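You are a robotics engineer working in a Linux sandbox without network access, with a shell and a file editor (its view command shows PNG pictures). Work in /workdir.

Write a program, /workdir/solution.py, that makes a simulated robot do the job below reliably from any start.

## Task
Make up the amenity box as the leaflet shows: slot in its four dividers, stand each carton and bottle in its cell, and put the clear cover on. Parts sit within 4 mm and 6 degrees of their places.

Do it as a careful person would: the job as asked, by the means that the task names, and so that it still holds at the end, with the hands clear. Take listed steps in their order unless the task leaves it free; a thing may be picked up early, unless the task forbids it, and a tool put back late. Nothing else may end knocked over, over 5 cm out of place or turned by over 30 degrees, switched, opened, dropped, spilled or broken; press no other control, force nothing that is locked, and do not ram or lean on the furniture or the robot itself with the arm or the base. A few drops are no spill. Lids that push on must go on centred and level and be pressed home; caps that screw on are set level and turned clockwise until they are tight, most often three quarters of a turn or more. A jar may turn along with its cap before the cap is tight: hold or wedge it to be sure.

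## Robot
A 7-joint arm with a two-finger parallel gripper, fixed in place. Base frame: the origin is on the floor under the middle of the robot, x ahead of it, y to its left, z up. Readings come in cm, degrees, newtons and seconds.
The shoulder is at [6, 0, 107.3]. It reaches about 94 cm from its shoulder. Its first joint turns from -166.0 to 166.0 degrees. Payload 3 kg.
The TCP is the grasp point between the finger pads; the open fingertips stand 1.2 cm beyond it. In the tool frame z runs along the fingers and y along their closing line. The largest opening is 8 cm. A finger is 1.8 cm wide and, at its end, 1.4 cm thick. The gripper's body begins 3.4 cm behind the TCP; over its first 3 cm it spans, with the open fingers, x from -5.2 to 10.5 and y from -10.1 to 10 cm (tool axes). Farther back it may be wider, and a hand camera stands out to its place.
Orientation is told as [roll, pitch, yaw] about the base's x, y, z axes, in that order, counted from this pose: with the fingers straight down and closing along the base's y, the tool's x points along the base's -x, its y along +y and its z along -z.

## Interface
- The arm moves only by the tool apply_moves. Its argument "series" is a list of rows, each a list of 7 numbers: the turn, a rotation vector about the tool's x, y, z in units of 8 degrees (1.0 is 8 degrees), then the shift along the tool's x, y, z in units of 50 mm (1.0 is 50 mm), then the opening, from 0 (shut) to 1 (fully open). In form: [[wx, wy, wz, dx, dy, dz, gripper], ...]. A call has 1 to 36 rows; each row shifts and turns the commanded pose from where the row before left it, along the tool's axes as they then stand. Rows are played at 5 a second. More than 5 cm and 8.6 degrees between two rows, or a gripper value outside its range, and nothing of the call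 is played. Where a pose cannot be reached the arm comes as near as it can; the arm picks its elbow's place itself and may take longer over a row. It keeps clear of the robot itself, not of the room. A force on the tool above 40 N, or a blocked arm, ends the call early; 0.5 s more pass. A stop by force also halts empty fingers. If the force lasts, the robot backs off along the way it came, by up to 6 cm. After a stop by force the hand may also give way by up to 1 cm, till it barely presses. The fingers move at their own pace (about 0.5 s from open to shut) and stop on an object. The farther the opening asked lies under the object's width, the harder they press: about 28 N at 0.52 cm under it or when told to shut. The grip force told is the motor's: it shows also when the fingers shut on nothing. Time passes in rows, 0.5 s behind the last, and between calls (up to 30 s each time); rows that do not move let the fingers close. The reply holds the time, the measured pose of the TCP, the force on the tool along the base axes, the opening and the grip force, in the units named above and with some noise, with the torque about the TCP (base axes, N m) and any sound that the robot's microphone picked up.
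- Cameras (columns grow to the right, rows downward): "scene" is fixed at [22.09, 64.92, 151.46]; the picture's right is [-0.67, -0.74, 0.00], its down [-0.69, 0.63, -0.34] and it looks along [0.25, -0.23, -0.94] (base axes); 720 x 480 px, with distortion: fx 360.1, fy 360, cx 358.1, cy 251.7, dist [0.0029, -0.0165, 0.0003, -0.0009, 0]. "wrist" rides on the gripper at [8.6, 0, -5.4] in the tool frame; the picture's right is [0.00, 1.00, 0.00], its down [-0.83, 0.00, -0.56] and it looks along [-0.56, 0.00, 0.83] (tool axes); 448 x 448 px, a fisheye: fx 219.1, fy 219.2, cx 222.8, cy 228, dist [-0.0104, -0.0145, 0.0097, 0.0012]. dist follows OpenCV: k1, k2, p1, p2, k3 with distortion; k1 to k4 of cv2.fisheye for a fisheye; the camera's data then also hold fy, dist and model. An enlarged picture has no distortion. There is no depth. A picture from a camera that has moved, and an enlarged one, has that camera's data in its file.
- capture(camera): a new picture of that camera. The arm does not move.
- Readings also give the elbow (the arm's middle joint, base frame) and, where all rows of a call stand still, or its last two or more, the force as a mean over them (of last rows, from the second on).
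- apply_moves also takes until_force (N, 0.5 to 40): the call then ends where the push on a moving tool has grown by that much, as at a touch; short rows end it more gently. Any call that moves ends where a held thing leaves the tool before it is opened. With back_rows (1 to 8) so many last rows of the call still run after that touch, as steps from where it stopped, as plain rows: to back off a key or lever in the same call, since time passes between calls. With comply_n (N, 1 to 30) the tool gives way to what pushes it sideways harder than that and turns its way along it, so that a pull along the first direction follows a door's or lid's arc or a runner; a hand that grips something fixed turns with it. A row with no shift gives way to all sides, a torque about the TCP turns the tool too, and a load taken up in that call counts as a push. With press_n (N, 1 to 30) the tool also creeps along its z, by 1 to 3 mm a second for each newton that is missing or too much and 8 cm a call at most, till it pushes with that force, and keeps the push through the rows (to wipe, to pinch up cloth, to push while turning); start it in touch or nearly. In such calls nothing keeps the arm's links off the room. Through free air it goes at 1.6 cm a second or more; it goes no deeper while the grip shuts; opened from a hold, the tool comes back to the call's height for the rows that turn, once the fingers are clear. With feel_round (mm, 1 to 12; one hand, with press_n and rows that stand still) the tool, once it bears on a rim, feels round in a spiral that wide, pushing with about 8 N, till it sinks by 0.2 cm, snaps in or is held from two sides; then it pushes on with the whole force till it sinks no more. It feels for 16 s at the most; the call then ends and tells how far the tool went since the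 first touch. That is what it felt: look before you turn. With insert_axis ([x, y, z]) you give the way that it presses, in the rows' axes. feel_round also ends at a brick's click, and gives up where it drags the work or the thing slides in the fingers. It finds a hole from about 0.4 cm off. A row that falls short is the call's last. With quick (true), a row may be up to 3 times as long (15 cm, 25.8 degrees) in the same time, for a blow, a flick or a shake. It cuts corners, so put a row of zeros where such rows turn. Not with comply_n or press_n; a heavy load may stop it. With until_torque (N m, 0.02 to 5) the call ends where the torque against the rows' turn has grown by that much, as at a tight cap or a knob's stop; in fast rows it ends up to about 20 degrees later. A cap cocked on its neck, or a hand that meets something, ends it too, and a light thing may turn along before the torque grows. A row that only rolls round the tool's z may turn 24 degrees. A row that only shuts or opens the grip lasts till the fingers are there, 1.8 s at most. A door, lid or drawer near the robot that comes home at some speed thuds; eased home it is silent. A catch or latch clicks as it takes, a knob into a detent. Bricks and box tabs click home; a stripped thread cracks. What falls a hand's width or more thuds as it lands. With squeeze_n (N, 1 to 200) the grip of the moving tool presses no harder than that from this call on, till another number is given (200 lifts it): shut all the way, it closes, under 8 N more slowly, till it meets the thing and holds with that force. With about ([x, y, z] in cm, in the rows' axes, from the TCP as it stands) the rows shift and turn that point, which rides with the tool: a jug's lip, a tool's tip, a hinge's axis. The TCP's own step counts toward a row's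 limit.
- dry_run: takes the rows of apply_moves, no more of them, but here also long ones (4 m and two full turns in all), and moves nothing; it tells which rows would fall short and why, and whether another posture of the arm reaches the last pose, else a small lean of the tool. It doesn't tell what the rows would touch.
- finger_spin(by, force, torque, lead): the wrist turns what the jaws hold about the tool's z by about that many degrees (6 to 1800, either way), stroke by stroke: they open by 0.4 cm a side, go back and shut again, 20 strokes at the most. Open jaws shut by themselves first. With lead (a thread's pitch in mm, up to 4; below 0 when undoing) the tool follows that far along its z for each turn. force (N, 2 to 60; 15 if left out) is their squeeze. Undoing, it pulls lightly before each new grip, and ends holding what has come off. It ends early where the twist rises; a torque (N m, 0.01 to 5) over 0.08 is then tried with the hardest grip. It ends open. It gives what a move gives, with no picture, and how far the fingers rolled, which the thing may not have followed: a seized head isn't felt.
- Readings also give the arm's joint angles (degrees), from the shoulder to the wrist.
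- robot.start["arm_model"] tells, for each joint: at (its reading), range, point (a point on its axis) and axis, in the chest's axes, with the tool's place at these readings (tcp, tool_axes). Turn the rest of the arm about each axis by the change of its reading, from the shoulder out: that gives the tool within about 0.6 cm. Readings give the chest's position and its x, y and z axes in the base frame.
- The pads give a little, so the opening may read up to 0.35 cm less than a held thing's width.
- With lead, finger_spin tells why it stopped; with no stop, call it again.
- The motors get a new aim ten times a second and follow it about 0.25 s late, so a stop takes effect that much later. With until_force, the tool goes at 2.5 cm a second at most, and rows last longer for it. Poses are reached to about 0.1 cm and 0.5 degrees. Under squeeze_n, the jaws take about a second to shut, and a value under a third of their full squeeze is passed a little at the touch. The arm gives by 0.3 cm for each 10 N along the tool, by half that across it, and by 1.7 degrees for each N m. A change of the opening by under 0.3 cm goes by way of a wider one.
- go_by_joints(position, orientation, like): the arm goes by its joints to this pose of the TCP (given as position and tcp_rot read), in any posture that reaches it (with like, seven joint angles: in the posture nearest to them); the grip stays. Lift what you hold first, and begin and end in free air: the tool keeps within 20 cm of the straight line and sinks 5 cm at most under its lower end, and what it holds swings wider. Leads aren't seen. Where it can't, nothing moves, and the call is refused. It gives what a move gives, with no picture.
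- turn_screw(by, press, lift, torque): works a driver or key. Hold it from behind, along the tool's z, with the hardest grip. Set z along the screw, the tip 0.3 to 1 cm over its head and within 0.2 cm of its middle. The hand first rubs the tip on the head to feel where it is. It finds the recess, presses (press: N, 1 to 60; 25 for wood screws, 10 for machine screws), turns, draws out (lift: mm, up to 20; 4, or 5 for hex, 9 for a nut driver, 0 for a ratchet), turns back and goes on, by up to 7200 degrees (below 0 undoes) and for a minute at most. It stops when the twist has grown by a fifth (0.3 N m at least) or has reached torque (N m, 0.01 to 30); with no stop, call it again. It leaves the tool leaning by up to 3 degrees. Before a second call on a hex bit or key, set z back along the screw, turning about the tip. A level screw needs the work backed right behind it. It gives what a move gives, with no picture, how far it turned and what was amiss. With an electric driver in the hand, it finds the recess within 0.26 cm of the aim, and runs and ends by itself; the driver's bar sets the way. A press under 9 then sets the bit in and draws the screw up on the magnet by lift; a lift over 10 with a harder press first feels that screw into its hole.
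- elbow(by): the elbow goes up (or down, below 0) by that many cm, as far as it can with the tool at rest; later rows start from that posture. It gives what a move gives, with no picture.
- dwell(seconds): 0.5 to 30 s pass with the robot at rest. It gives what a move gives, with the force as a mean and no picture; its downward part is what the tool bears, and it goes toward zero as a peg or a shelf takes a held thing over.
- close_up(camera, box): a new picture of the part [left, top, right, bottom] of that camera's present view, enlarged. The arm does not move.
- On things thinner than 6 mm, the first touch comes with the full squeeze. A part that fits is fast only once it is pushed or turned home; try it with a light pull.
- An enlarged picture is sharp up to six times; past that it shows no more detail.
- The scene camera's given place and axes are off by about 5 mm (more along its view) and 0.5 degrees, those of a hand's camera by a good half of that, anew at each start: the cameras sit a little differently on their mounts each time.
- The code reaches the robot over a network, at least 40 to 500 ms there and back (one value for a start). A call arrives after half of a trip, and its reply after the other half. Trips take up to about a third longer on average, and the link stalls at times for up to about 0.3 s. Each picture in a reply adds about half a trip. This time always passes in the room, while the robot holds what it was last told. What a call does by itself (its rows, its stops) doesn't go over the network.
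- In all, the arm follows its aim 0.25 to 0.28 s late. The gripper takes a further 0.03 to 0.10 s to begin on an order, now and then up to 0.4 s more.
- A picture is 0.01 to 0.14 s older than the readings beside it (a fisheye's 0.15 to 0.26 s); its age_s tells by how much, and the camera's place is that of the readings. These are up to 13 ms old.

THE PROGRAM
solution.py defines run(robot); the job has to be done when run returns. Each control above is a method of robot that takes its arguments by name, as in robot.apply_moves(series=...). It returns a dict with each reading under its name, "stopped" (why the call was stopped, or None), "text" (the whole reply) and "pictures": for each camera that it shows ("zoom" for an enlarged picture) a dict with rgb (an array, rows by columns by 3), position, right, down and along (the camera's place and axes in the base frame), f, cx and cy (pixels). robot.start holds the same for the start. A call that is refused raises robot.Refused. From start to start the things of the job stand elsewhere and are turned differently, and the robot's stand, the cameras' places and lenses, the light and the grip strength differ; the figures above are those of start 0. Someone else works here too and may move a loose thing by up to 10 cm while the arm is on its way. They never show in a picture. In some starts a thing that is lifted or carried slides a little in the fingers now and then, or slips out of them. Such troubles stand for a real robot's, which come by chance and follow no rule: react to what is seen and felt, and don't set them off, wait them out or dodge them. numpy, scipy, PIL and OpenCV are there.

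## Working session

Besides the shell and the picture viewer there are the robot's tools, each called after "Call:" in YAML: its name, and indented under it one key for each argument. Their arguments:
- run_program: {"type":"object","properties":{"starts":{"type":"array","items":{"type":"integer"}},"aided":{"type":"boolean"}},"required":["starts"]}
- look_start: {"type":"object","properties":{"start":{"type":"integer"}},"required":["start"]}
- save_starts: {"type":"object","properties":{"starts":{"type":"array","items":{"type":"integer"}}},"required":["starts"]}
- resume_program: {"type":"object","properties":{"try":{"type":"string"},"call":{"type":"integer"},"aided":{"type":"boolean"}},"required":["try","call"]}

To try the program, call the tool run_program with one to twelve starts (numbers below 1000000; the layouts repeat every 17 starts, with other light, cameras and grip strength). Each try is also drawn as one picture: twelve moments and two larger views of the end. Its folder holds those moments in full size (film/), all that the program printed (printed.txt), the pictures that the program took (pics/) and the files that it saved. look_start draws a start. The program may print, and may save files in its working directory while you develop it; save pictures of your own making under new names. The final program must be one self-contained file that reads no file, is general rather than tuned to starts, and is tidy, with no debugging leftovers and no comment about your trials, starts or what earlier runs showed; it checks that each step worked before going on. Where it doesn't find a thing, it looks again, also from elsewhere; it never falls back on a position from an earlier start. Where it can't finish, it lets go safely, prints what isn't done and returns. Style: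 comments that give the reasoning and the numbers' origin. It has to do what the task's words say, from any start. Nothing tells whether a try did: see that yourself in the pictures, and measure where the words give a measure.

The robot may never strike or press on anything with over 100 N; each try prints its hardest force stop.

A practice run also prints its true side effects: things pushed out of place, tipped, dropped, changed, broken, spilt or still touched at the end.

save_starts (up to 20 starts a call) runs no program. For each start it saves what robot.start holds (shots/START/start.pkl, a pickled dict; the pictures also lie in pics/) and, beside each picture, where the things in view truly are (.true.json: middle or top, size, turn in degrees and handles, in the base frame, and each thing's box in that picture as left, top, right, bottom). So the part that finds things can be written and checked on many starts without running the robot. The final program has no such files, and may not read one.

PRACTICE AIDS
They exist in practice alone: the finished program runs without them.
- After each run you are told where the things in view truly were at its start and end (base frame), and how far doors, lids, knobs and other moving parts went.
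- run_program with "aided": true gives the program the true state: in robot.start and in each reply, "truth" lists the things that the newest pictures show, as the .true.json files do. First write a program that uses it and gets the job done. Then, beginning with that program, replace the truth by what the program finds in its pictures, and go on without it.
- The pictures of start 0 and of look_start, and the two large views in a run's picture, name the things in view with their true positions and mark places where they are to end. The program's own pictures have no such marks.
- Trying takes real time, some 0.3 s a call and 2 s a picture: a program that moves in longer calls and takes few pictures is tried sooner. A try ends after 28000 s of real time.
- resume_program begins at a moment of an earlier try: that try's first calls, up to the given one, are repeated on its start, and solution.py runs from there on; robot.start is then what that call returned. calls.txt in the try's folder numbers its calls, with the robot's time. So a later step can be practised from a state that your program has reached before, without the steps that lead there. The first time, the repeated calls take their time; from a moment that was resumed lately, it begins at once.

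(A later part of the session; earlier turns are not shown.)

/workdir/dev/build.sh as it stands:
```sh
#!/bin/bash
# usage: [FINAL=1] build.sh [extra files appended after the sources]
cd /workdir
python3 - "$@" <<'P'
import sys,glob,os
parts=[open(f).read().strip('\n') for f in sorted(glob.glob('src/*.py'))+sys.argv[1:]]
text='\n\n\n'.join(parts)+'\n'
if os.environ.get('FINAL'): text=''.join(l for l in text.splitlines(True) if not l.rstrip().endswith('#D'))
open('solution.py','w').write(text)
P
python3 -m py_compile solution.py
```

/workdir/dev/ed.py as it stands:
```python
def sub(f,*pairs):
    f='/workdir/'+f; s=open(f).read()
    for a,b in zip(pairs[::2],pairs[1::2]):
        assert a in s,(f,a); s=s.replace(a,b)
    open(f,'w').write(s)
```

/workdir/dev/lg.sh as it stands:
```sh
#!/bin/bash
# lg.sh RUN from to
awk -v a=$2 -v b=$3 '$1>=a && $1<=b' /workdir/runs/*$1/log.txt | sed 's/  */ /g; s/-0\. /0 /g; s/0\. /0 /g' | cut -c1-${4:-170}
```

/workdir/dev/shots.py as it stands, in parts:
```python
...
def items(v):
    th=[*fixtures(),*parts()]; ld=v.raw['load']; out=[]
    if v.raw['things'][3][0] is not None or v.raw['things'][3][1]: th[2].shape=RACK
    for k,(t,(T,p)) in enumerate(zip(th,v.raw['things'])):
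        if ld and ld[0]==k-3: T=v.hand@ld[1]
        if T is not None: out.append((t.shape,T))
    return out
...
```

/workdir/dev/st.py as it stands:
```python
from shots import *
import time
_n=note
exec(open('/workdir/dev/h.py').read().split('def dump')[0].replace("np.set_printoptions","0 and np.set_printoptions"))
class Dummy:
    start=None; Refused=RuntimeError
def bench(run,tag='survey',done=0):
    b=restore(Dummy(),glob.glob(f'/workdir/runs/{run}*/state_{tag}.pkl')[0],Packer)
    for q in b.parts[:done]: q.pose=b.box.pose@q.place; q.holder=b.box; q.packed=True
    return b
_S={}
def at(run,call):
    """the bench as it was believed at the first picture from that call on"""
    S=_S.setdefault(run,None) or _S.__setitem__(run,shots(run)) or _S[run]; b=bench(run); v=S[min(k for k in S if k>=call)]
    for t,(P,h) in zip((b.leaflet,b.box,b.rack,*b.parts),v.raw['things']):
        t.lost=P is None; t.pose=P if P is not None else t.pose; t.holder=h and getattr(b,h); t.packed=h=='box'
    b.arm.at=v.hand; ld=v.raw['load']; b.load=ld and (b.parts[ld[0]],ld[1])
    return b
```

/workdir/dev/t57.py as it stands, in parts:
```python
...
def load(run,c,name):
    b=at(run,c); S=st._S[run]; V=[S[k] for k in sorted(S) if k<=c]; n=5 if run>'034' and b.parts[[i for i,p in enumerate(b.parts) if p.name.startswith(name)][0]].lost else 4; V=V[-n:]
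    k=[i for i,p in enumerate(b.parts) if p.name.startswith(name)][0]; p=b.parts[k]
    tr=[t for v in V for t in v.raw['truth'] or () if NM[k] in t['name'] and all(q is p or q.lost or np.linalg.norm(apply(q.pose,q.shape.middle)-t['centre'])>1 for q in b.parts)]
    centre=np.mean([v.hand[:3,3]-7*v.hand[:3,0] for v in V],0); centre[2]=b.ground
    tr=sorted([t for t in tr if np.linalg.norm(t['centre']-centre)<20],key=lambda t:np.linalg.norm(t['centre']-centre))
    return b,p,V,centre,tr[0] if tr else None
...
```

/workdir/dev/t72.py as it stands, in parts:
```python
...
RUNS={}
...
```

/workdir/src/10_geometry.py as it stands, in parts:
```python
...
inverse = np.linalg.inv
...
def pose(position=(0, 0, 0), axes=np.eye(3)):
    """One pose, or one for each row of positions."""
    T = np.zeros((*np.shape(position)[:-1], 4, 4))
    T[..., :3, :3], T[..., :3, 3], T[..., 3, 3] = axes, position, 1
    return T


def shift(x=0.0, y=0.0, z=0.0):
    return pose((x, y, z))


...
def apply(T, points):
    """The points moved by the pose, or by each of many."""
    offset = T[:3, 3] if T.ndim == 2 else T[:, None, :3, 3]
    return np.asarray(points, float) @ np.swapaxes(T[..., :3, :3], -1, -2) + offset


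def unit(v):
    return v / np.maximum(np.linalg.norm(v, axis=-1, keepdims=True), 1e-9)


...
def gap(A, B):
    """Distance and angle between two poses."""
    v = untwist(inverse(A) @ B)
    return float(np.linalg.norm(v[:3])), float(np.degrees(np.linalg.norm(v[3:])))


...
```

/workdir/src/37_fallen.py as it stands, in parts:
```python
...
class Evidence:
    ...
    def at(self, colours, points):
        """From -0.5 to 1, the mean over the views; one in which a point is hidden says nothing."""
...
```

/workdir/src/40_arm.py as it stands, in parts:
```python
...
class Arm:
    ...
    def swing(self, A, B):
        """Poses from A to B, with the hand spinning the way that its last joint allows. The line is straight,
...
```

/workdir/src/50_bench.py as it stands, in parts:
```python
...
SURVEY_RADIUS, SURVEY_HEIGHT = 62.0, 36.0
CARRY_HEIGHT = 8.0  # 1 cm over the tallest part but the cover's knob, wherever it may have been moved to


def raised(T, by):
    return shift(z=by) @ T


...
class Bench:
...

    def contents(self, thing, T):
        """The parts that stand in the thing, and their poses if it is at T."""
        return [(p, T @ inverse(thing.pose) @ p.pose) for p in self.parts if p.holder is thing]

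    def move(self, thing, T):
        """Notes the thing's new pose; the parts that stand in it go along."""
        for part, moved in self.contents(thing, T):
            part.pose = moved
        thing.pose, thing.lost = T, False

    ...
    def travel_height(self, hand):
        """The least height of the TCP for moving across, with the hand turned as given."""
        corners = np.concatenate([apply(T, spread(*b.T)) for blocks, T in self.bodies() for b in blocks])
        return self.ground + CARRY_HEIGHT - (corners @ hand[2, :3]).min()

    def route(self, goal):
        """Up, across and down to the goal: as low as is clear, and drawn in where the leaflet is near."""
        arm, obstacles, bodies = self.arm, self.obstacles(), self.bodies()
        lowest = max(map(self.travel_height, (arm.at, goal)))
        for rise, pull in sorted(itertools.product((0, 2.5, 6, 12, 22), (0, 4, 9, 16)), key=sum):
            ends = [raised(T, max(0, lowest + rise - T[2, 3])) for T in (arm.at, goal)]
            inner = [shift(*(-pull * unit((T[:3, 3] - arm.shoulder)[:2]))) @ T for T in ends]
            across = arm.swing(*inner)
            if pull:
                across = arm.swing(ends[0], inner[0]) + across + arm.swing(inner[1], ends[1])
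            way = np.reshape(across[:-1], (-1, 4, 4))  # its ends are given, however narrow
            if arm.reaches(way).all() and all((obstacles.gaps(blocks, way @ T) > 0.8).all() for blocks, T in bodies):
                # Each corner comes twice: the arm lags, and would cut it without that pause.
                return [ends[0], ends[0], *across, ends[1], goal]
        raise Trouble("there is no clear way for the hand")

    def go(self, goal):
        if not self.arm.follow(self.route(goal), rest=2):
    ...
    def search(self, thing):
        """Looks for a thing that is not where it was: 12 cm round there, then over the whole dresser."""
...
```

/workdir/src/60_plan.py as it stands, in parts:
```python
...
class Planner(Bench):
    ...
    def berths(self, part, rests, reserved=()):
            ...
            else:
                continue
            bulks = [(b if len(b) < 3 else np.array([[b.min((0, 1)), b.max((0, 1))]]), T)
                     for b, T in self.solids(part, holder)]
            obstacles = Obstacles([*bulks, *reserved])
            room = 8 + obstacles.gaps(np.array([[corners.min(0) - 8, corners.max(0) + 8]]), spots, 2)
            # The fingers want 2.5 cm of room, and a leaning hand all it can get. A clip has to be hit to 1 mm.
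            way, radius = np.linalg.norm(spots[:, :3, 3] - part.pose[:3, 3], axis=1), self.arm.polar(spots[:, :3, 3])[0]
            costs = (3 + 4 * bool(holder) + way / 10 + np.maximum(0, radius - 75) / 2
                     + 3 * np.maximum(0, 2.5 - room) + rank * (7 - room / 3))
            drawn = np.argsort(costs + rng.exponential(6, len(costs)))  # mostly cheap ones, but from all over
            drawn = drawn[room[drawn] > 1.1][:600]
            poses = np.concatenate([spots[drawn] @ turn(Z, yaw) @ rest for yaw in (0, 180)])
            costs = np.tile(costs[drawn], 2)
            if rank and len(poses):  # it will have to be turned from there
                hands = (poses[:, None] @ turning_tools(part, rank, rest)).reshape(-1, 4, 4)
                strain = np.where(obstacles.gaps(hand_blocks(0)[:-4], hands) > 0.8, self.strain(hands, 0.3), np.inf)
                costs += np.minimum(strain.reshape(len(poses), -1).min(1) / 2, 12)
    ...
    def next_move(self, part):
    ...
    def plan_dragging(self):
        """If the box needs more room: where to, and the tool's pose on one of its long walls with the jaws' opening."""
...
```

```bash
cd /workdir; dev/lg.sh 053_start414 310 440 | cut -c1-150; for f in runs/0[345]*/log.txt; do grep -q INJECTED $f && continue; awk -v f=$f '/SLIP/{s=$0; n=1} /->/{if(n){print substr(f,6,12), s, "=>", $0; n=0}}' $f; done | sed 's/  */ /g' | cut -c1-150
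```

```text
 312 box 0.78 [ 0.1 0.1 0 ]
 313 look_in 0.80 0.51 [ 0.3 -0.6 0.5 0 0 0 ] [0.4 0.5 0.5]
 313 == left bottle True 593.1
 313 MOVE right bottle [0 0 5.8] w2.1/3.9 [0 -0.] [0 0.] box [ 0 0 1.]
 315 sight right b 0.74 0.51 [0 0.4 0 0 0 0 ]
 319 closed 2.03 of 2.10
 322 STOP stopped in row 13: the held thing left the tool; the commanded pose is now the measured one [-1.4, 2.5, -0.5] [-0.17, -0.15, 0.01] 0.01
 322 SOUND None
 323 after 0.01
 323 SLIP right bottle [55.4 38.4 8.8] 613.7
 324 ## Setback: the right bottle slipped out of the fingers
 334 locate right b 0.33
 334 sup [11.]
 352 ## Setback: the right bottle is nowhere to be seen
 362 locate right b 0.33
 362 sup [19.]
 362 -> [61.9 24.3 1.6] [10 0 -0.1]
 362 MOVE right bottle [0 0 6.1] w2.1/3.9 [ 0 45.7] [ 0 -45.] box [0 0 1.]
 364 sight right b 0.48 0.26 [ 0 -0.6 0.3 -2.5 0 0 ]
 364 ## Setback: the right bottle is no longer where it was
 374 locate right b 0.34
 374 sup [13.]
 392 ## Setback: the right bottle is nowhere to be seen
 402 locate right b 0.32
 402 sup [13.]
 420 ## Setback: the right bottle is nowhere to be seen
 430 locate right b 0.30
 430 sup [16.]
 430 -> [44.7 40.1 1.5] [ 9.8 0 -1.9]
 430 MOVE right bottle [0.2 0 2.7] w2.7/4.5 [0 -9.2] [ 0 -20.] None [1. 0 0.]
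 432 sight right b 0.44 0.24 [ 0.2 -2.5 0.9 1.5 0 -0.3]
 432 ## Setback: the right bottle is no longer where it was
030_start84/ 319 SLIP right bottle [61.7 47.6 8.4] 535.4 => 328 -> [70.7 42.8 1.4] [10. -0. 0.1]
030_start84/ 337 SLIP right bottle [67.5 42.7 9.4] 587.6 => 346 -> [67.4 43.7 1.3] [10. -0. 0.]
031_start85/ 67 SLIP plain long divider [77.7 32.5 5.1] 171.8 => 76 -> [75.4 34.1 0.8] [ 0. 9.7 -2.3]
031_start93/ 48 SLIP plain long divider [32. 69.8 7.9] 107.5 => 57 -> [30.2 71.8 0.8] [0. 9.6 2.8]
031_start93/ 359 SLIP grooved long divider [85.7 0.4 2.6] 740.4 => 368 -> [86.5 1.5 1.6] [ 0. -0. 10.]
032_start116 101 SLIP left short divider [32.3 58.8 8.1] 181.1 => 110 -> [30. 58.7 0.2] [ 0. 10. -0.]
032_start116 207 SLIP left short divider [21.6 67.2 1.2] 423.6 => 216 -> [18.4 69.7 0.5] [-0.2 -9.8 1.8]
032_start116 489 SLIP cover [61.9 37.7 8.6] 900.5 => 498 -> [68.1 32.8 4.4] [ 0. 0.1 10. ]
035_start153 290 SLIP left bottle [70.7 14.8 7.9] 591.3 => 301 -> [68.7 17.7 1.3] [10. 0. -0.]
035_start153 363 SLIP cover [29.7 73.7 8.2] 758.0 => 374 -> [29.2 74.4 4.5] [ 0. 0. 10.]
035_start161 276 SLIP sewing kit [50.2 50. 8.2] 459.3 => 287 -> [60.1 44.7 1.2] [ -0. -10. -0.]
035_start169 277 SLIP shower cap [65.1 45.9 8. ] 442.6 => 288 -> [65.1 45.9 2.3] [-0. 0. 10.]
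035_start169 324 SLIP sewing kit [59.3 33.9 8.1] 525.5 => 335 -> [59.4 33.9 2.3] [ 0. 0. 10.]
035_start169 398 SLIP right bottle [60.5 40.4 8.3] 658.6 => 409 -> [62.7 37.3 1.3] [10. 0. 0.]
044_start302 80 SLIP grooved long divider [25.5 58.2 8. ] 171.1 => 91 -> [25.6 57.8 2.1] [0. 1.4 9.9]
044_start305 274 SLIP sewing kit [53.8 45.5 8.1] 438.0 => 285 -> [56.6 39.5 2.3] [ 0. 0. 10.]
044_start307 194 SLIP blue dental kit [89.2 36.5 0.5] 349.3 => 205 -> [88.1 35.3 0.9] [ 0. 10. -0.]
050_start400 80 SLIP grooved long divider [23.6 78. 7.9] 150.1 => 91 -> [23.9 78.1 2.1] [ 0. -0.1 10. ]
050_start402 306 SLIP right bottle [63.8 30.7 8.7] 610.2 => 317 -> [63.3 29.8 1.3] [10. 0. 0.]
050_start407 330 SLIP right bottle [62.4 38.1 8.4] 687.1 => 341 -> [71.3 31.3 1.3] [10. 0. 0.]
051_start412 84 SLIP cover [26.1 78.3 8.3] 250.6 => 95 -> [26.2 78.7 4.4] [ 0. 0.1 10. ]
053_start413 48 SLIP plain long divider [23.4 67.9 7.9] 108.4 => 59 -> [23.5 68.1 2.2] [ 0. -0.1 -10. ]
053_start413 247 SLIP shower cap [35.7 54.6 8. ] 433.0 => 258 -> [33.9 48.6 2.3] [-0. -0. 10.]
053_start413 295 SLIP sewing kit [49.4 36.5 8.1] 525.3 => 306 -> [53.5 29.6 2.3] [-0. -0. 10.]
053_start414 323 SLIP right bottle [55.4 38.4 8.8] 613.7 => 362 -> [61.9 24.3 1.6] [10. -0. -0.1]
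053_start415 298 SLIP right bottle [49.4 39.2 9.1] 536.3 => 309 -> [53.9 31.6 1.3] [10. -0. 0.]
053_start419 225 SLIP shower cap [64.1 35. 8. ] 369.2 => 236 -> [67.3 28.9 2.3] [-0. 0. 10.]
053_start419 273 SLIP sewing kit [71.2 34.3 8.2] 464.9 => 284 -> [74.6 31.6 2.3] [ 0. -0. 10.]
053_start463 325 SLIP cover [35.2 85.6 8.1] 590.3 => 336 -> [36. 86.7 4.5] [-0.1 0. 10. ]
```

View /workdir/runs/053_start414/film.png

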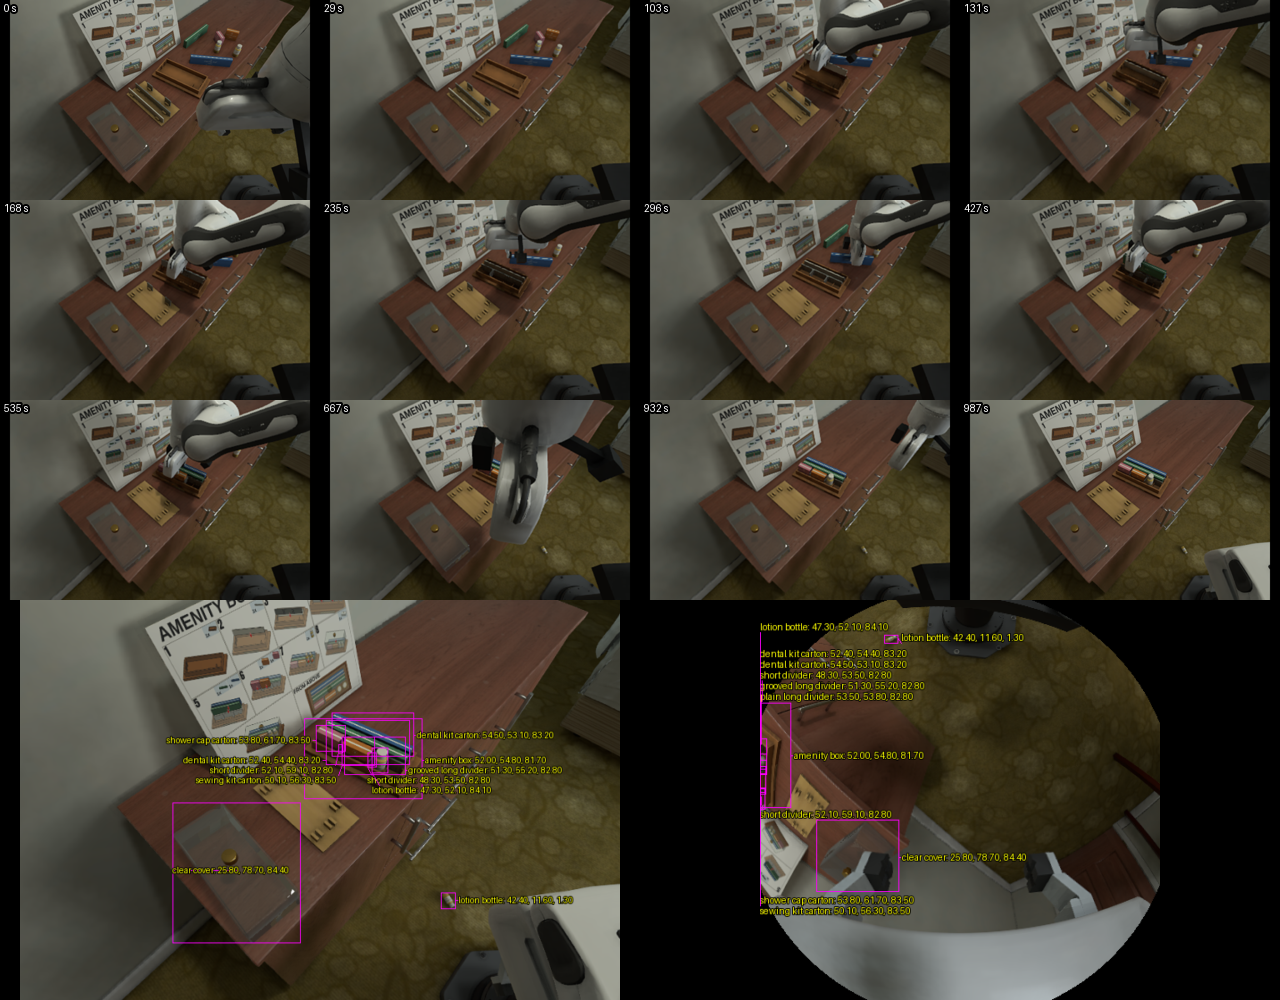

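```bash
cd /workdir/dev; cat > t82.py <<'E'
# how far from the dresser's front edge the loads travel
from t72 import *
for L,run in sorted(RUNS.items()):
    b=bench(run); top,half=b.top; row=[]
    inset=lambda T:apply(inverse(top),apply(T,p.shape.middle))[1]+half[1]
    for p in b.parts:
        for _ in range(4):
            if pl:=b.plan_dragging(): b.move(b.box,pl[0])
            if p.holder is b.box: break
            m=b.next_move(p); q=m.part; held=inverse(m.grasp.tool); A=q.pose@m.grasp.tool
            b.load=q,held; b.arm.at=raised(A,b.travel_height(A)-A[2,3]); b.arm.opening=m.grasp.span; b.arm.grip=0
            way=b.route(raised(m.berth.pose,6)@m.grasp.tool); d=[inset(T@held) for T in way]
            row.append(f'{q.name[:2]}{d[0]:.0f}/{np.median(d):.0f}/{d[-1]:.0f}'+(f'!{min(d):.0f}' if min(d)<min(d[0],d[-1])-1 else '')+(f'^{max(T[2,3] for T in way)-way[0][2,3]:.0f}' if way[2][2,3]>b.arm.at[2,3]+3.5 else ''))
            b.load=None; q.pose,q.holder=m.berth.pose,m.berth.holder
        p.packed=True
    P(L,' '.join(row))
E
OMP_NUM_THREADS=1 python3 t82.py
```

```text
0 pl15/18/19 gr15/16/16 le10/13/14 ri20/17/15 bl12/16/20 gr8/14/17 sh5/10/14 se14/14/14 le4/10/15 ri11/13/15 co17/17/17
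1 pl14/14/15 gr14/13/13 le10/10/10 ri20/15/12 se18/13/10 bl33/17/3 bl3/10/16 gr14/14/14 sh26/18/10 se10/11/11 le6/10/12 ri13/13/13 co12/13/14
2 pl16/18/19 gr16/16/16 le11/13/14 ri21/17/15 bl5/14/20 gr10/15/18 sh10/12/14 se10/12/15 le16/15/15 ri6/11/15 co14/16/17
3 pl16/16/13 gr16/16/15 le11/15/19 ri21/18/15 bl15/13/12 gr5/10/14 sh12/16/20 se29/23/17 le10/12/14 ri21/16/13 co15/15/15
4 pl15/17/19 gr14/15/16 le9/12/14 ri19/17/15 bl16/18/20 gr11/14/17 sh14/14/14 se25/20/15 le27/20/15 ri3/10/15 co25/14/17!8
5 pl13/16/18 gr14/15/15 le9/12/14 ri19/16/14 bl5/13/19 gr10/14/17 sh4/10/14 se4/9/14 le24/18/14 ri19/16/14 co19/17/16
6 pl17/17/17 gr17/16/16 le12/16/20 ri22/17/13 bl12/15/17 gr28/16/6 gr6/12/17 sh18/20/23 se15/16/16 le15/13/11 ri7/7/8 co15/16/16
7 pl16/16/17 gr16/15/15 le11/12/13 ri21/17/13 bl11/15/19 gr25/20/16 sh3/9/13 se10/12/13 le30/21/14 ri8/11/14 co14/15/16
8 pl16/17/18 gr16/15/15 le11/13/14 ri21/17/13 bl5/13/19 gr22/19/17 sh5/10/14 se28/23/19 se19/16/14 le6/10/13 ri14/13/13 co12/14/16
9 pl16/19/19 gr16/16/16 le11/14/15 ri21/17/15 bl15/18/20 gr9/14/18 sh23/19/15 se6/11/15 le9/12/14 ri24/18/14 co14/16/17
10 pl18/20/21 gr18/18/18 le13/15/16 ri23/20/17 bl18/20/22 gr18/19/20 sh6/12/15 se10/14/17 le20/19/18 ri13/16/19 co15/17/19
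11 pl15/14/14 gr15/15/14 le11/15/18 ri21/16/12 bl30/13/13!4 gr13/13/14 sh11/17/21 se21/18/15 le14/12/10 ri12/9/7 co14/14/14
12 pl15/14/12 gr15/15/14 le10/15/18 ri20/17/14 bl16/13/11 gr32/17/4 gr4/9/13 sh12/16/19 se19/18/16 le5/9/13 ri23/17/12 co20/16/14
13 pl13/16/18 gr13/14/16 le8/12/14 ri18/16/14 bl12/16/20 gr27/22/17 sh6/11/14 se27/20/14 le5/11/14 ri6/11/14 co18/14/17!13
14 pl14/13/13 gr13/13/14 le8/9/10 ri17/17/17 bl17/14/13 gr18/15/13 sh11/9/7 se18/16/14 le8/14/19 ri26/24/22 co18/15/13
15 pl16/15/15 gr16/14/12 le11/11/11 ri21/15/11 bl17/16/16 gr12/13/14 sh9/10/10 se27/18/11 le3/9/11 ri27/18/11 co12/13/13
16 pl13/16/16 gr13/16/18 le7/14/20 ri17/19/20 bl5/11/14 gr15/16/17 sh34/28/22 sh22/21/20 se10/15/20 le22/21/20 ri14/17/20 co13/16/17
```

```bash
cd /workdir/dev; cat > t83.py <<'E'
from t72 import *
import re
for f in sorted(glob.glob('/workdir/runs/0[2345]*/log.txt')):
    run=f.split('/')[-2]; s=None; L=int(run.split('start')[1])%17; b=bench(RUNS[L]); top,half=b.top
    for l in open(f):
        if 'SLIP' in l and 'bottle' in l: s=l
        elif s and ('->' in l or 'nowhere' in l):
            g=lambda x:apply(inverse(top),np.array(re.search(r'\[(.*?)\]',x).group(1).split(),float))[:2]+[0,half[1]]
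            P(run,'inj' if 'INJECTED' in open(f).read() else 'nat',g(s).round(),(g(l)-g(s)).round() if '->' in l else 'LOST',l.split('[')[-1].strip() if '->' in l else ''); s=None
E
OMP_NUM_THREADS=1 python3 t83.py
```

```text
030_start69 nat [-19.  13.] LOST 
030_start84 nat [-5. 21.] [10.  3.] 10.  -0.   0.1]
030_start84 nat [ 3. 22.] [-1.  1.] 10. -0.  0.]
035_start153 nat [10.  4.] [-3.  1.] 10.  0. -0.]
035_start169 nat [-1. 15.] [ 4. -1.] 10.  0.  0.]
042_start153 inj [-19.  14.] [ 7. -2.] 0. -0. 10.]
043_start153 inj [16. 11.] [ 0. -0.] 0.  0. 10.]
043_start153 inj [-21.  15.] [ 4. -1.] 6.9 0.  7.2]
043_start202 inj [-12.  21.] [8. 9.] 10. -0.  0.]
050_start402 nat [-6. 11.] [ 0. -1.] 10.  0.  0.]
050_start407 nat [ 2. 15.] [11.  1.] 10.  0.  0.]
053_start414 nat [-13.   7.] LOST 
053_start415 nat [-8. 12.] [ 9. -2.] 10. -0.  0.]
```

```bash
cd /workdir/dev; cat > /tmp/p.py <<'E'
from ed import sub
sub('src/50_bench.py',
'''CARRY_HEIGHT = 8.0  # 1 cm over the tallest part but the cover's knob, wherever it may have been moved to
''','''CARRY_HEIGHT = 8.0  # 1 cm over the tallest part but the cover's knob, wherever it may have been moved to
EDGE_ROOM = 12.0  # to keep between a part and the dresser's front edge: a bottle that falls rolls up to 9 cm
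''',
'''    def contents(self, thing, T):''','''    def overhang(self, points):
        """How far the points are into the strip along the dresser's front edge."""
        top, (_, depth) = self.top
        return np.maximum(0, EDGE_ROOM - depth - apply(inverse(top), points)[..., 1])

    def contents(self, thing, T):''',
'''        """Up, across and down to the goal: as low as is clear, and drawn in where the leaflet is near."""
        arm, obstacles, bodies = self.arm, self.obstacles(), self.bodies()
        lowest = max(map(self.travel_height, (arm.at, goal)))
        for rise, pull in sorted(itertools.product((0, 2.5, 6, 12, 22), (0, 4, 9, 16)), key=sum):
            ends = [raised(T, max(0, lowest + rise - T[2, 3])) for T in (arm.at, goal)]
            inner = [shift(*(-pull * unit((T[:3, 3] - arm.shoulder)[:2]))) @ T for T in ends]
            across = arm.swing(*inner)
            if pull:
                across = arm.swing(ends[0], inner[0]) + across + arm.swing(inner[1], ends[1])
''','''        """Up, across and down to the goal: as low as is clear, and drawn in where the leaflet is near.
        A load is carried back from the dresser's edge if it can be."""
        arm, obstacles, bodies = self.arm, self.obstacles(), self.bodies()
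        lowest = max(map(self.travel_height, (arm.at, goal)))
        places = np.array([arm.at[:3, 3], goal[:3, 3]])
        detours = [(pull, -pull * unit((places - arm.shoulder) * [1, 1, 0])) for pull in (0, 4, 9, 16)]
        if self.load and gap(arm.at, goal)[0] > EDGE_ROOM:
            middles = apply(np.array([arm.at, goal]) @ self.load[1], [self.load[0].shape.middle])
            detours.append((-3, self.overhang(middles) * self.top[0][:3, 1]))
        for rise, (_, asides) in sorted(itertools.product((0, 2.5, 6, 12, 22), detours), key=lambda o: o[0] + o[1][0]):
            ends = [raised(T, max(0, lowest + rise - T[2, 3])) for T in (arm.at, goal)]
            inner = pose(asides) @ ends
            across = arm.swing(*inner)
            if asides.any():
                across = arm.swing(ends[0], inner[0]) + across + arm.swing(inner[1], ends[1])
''')
sub('src/60_plan.py',
'''            costs = (3 + 4 * bool(holder) + way / 10 + np.maximum(0, radius - 75) / 2
''','''            costs = (3 + 4 * bool(holder) + way / 10 + np.maximum(0, radius - 75) / 2 + self.overhang(spots[:, :3, 3]) / 3
''')
E
PYTHONPATH=. python3 /tmp/p.py; OMP_NUM_THREADS=1 python3 t82.py
```

```text
0 pl15/18/19 gr15/16/16 le10/13/14 ri20/17/15 bl12/16/20 gr8/14/17 sh5/13/14 se14/14/14 le4/13/15 ri11/14/15 co17/17/17
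1 pl14/14/15 gr14/13/13 le10/11/10 ri20/15/12 se18/13/10 bl33/21/10 bl10/14/16 gr14/14/14 sh26/20/10 se10/12/11 le6/12/12 ri13/13/13 co12/13/14
2 pl16/18/19 gr16/16/16 le11/13/14 ri21/17/15 bl5/16/20 gr10/15/18 sh10/13/14 se10/12/15 le16/15/15 ri6/14/15 co14/16/17
3 pl16/16/13 gr16/16/15 le11/16/19 ri21/18/15 bl15/13/12 gr5/13/14 sh12/16/20 se29/23/17 le10/13/14 ri21/16/13 co15/15/15
4 pl15/17/19 gr14/15/16 le9/14/14 ri19/17/15 bl16/18/20 gr11/15/17 sh14/14/14 se25/20/15 le27/20/15 ri3/13/15 co25/14/17!8
5 pl13/16/18 gr14/15/15 le9/13/14 ri19/16/14 bl5/16/19 gr10/15/17 sh4/10/14 se4/13/14 le24/18/14 ri19/16/14 co19/17/16
6 pl17/17/17 gr17/16/16 le12/16/20 ri22/17/13 bl12/15/17 gr28/18/8 gr8/12/17 sh18/20/23 se15/16/16 le15/13/11 ri7/12/8 co15/16/16
7 pl16/16/17 gr16/15/15 le11/13/13 ri21/17/13 bl11/16/19 gr25/20/16 sh3/12/13 se10/13/13 le30/21/14 ri8/13/14 co14/15/16
8 pl16/17/18 gr16/15/15 le11/13/14 ri21/17/13 bl5/14/19 gr22/19/17 sh5/13/14 se28/23/19 se19/16/14 le6/13/13 ri14/13/13 co12/14/16
9 pl16/19/19 gr16/16/16 le11/14/15 ri21/17/15 bl15/18/20 gr9/15/18 sh23/19/15 se6/13/15 le9/13/14 ri24/18/14 co14/16/17
10 pl18/20/21 gr18/18/18 le13/15/16 ri23/20/17 bl18/20/22 gr18/19/20 sh6/12/15 se10/15/17 le20/19/18 ri13/16/19 co15/17/19
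11 pl15/14/14 gr15/15/14 le11/15/18 ri21/16/12 bl30/13/13!4 gr13/13/14 sh11/17/21 se21/18/15 le14/13/10 ri12/12/7 co14/14/14
12 pl15/14/12 gr15/15/14 le10/15/18 ri20/17/14 bl16/14/11 gr32/19/6 gr6/13/13 sh12/16/19 se19/18/16 le5/13/13 ri23/17/12 co20/16/14
13 pl13/16/18 gr13/14/16 le8/13/14 ri18/16/14 bl12/16/20 gr27/22/17 sh6/11/14 se27/20/14 le5/13/14 ri6/13/14 co18/17/17^0
14 pl14/13/13 gr13/13/14 le8/12/10 ri17/17/17 bl17/14/13 gr18/15/13 sh11/12/7 se18/16/14 le8/15/19 ri26/24/22 co18/15/13
15 pl16/15/15 gr16/14/12 le11/11/11 ri21/16/11 bl17/16/16 gr12/13/14 sh9/12/10 se27/19/11 le3/9/11 ri27/18/11 co12/13/13
16 pl13/16/16 gr13/16/18 le7/16/20 ri17/19/20 bl5/11/14 gr15/16/17 sh34/28/22 sh22/21/20 se10/16/20 le22/21/20 ri14/17/20 co13/16/17
```

```bash
cd /workdir && FINAL=1 dev/build.sh && wc solution.py && awk 'length>120 {print FILENAME": "FNR": "length}' solution.py; wc -l src/* dev/src/* 2>/dev/null
```

```text
  2151  15383 120564 solution.py
solution.py: 1624: 122
solution.py: 1681: 122
    92 src/10_geometry.py
   138 src/20_shape.py
    86 src/25_parts.py
   247 src/30_view.py
   177 src/35_search.py
    79 src/37_fallen.py
   160 src/40_arm.py
   376 src/50_bench.py
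   404 src/60_plan.py
   280 src/70_hand.py
   115 src/80_main.py
  2154 total
```

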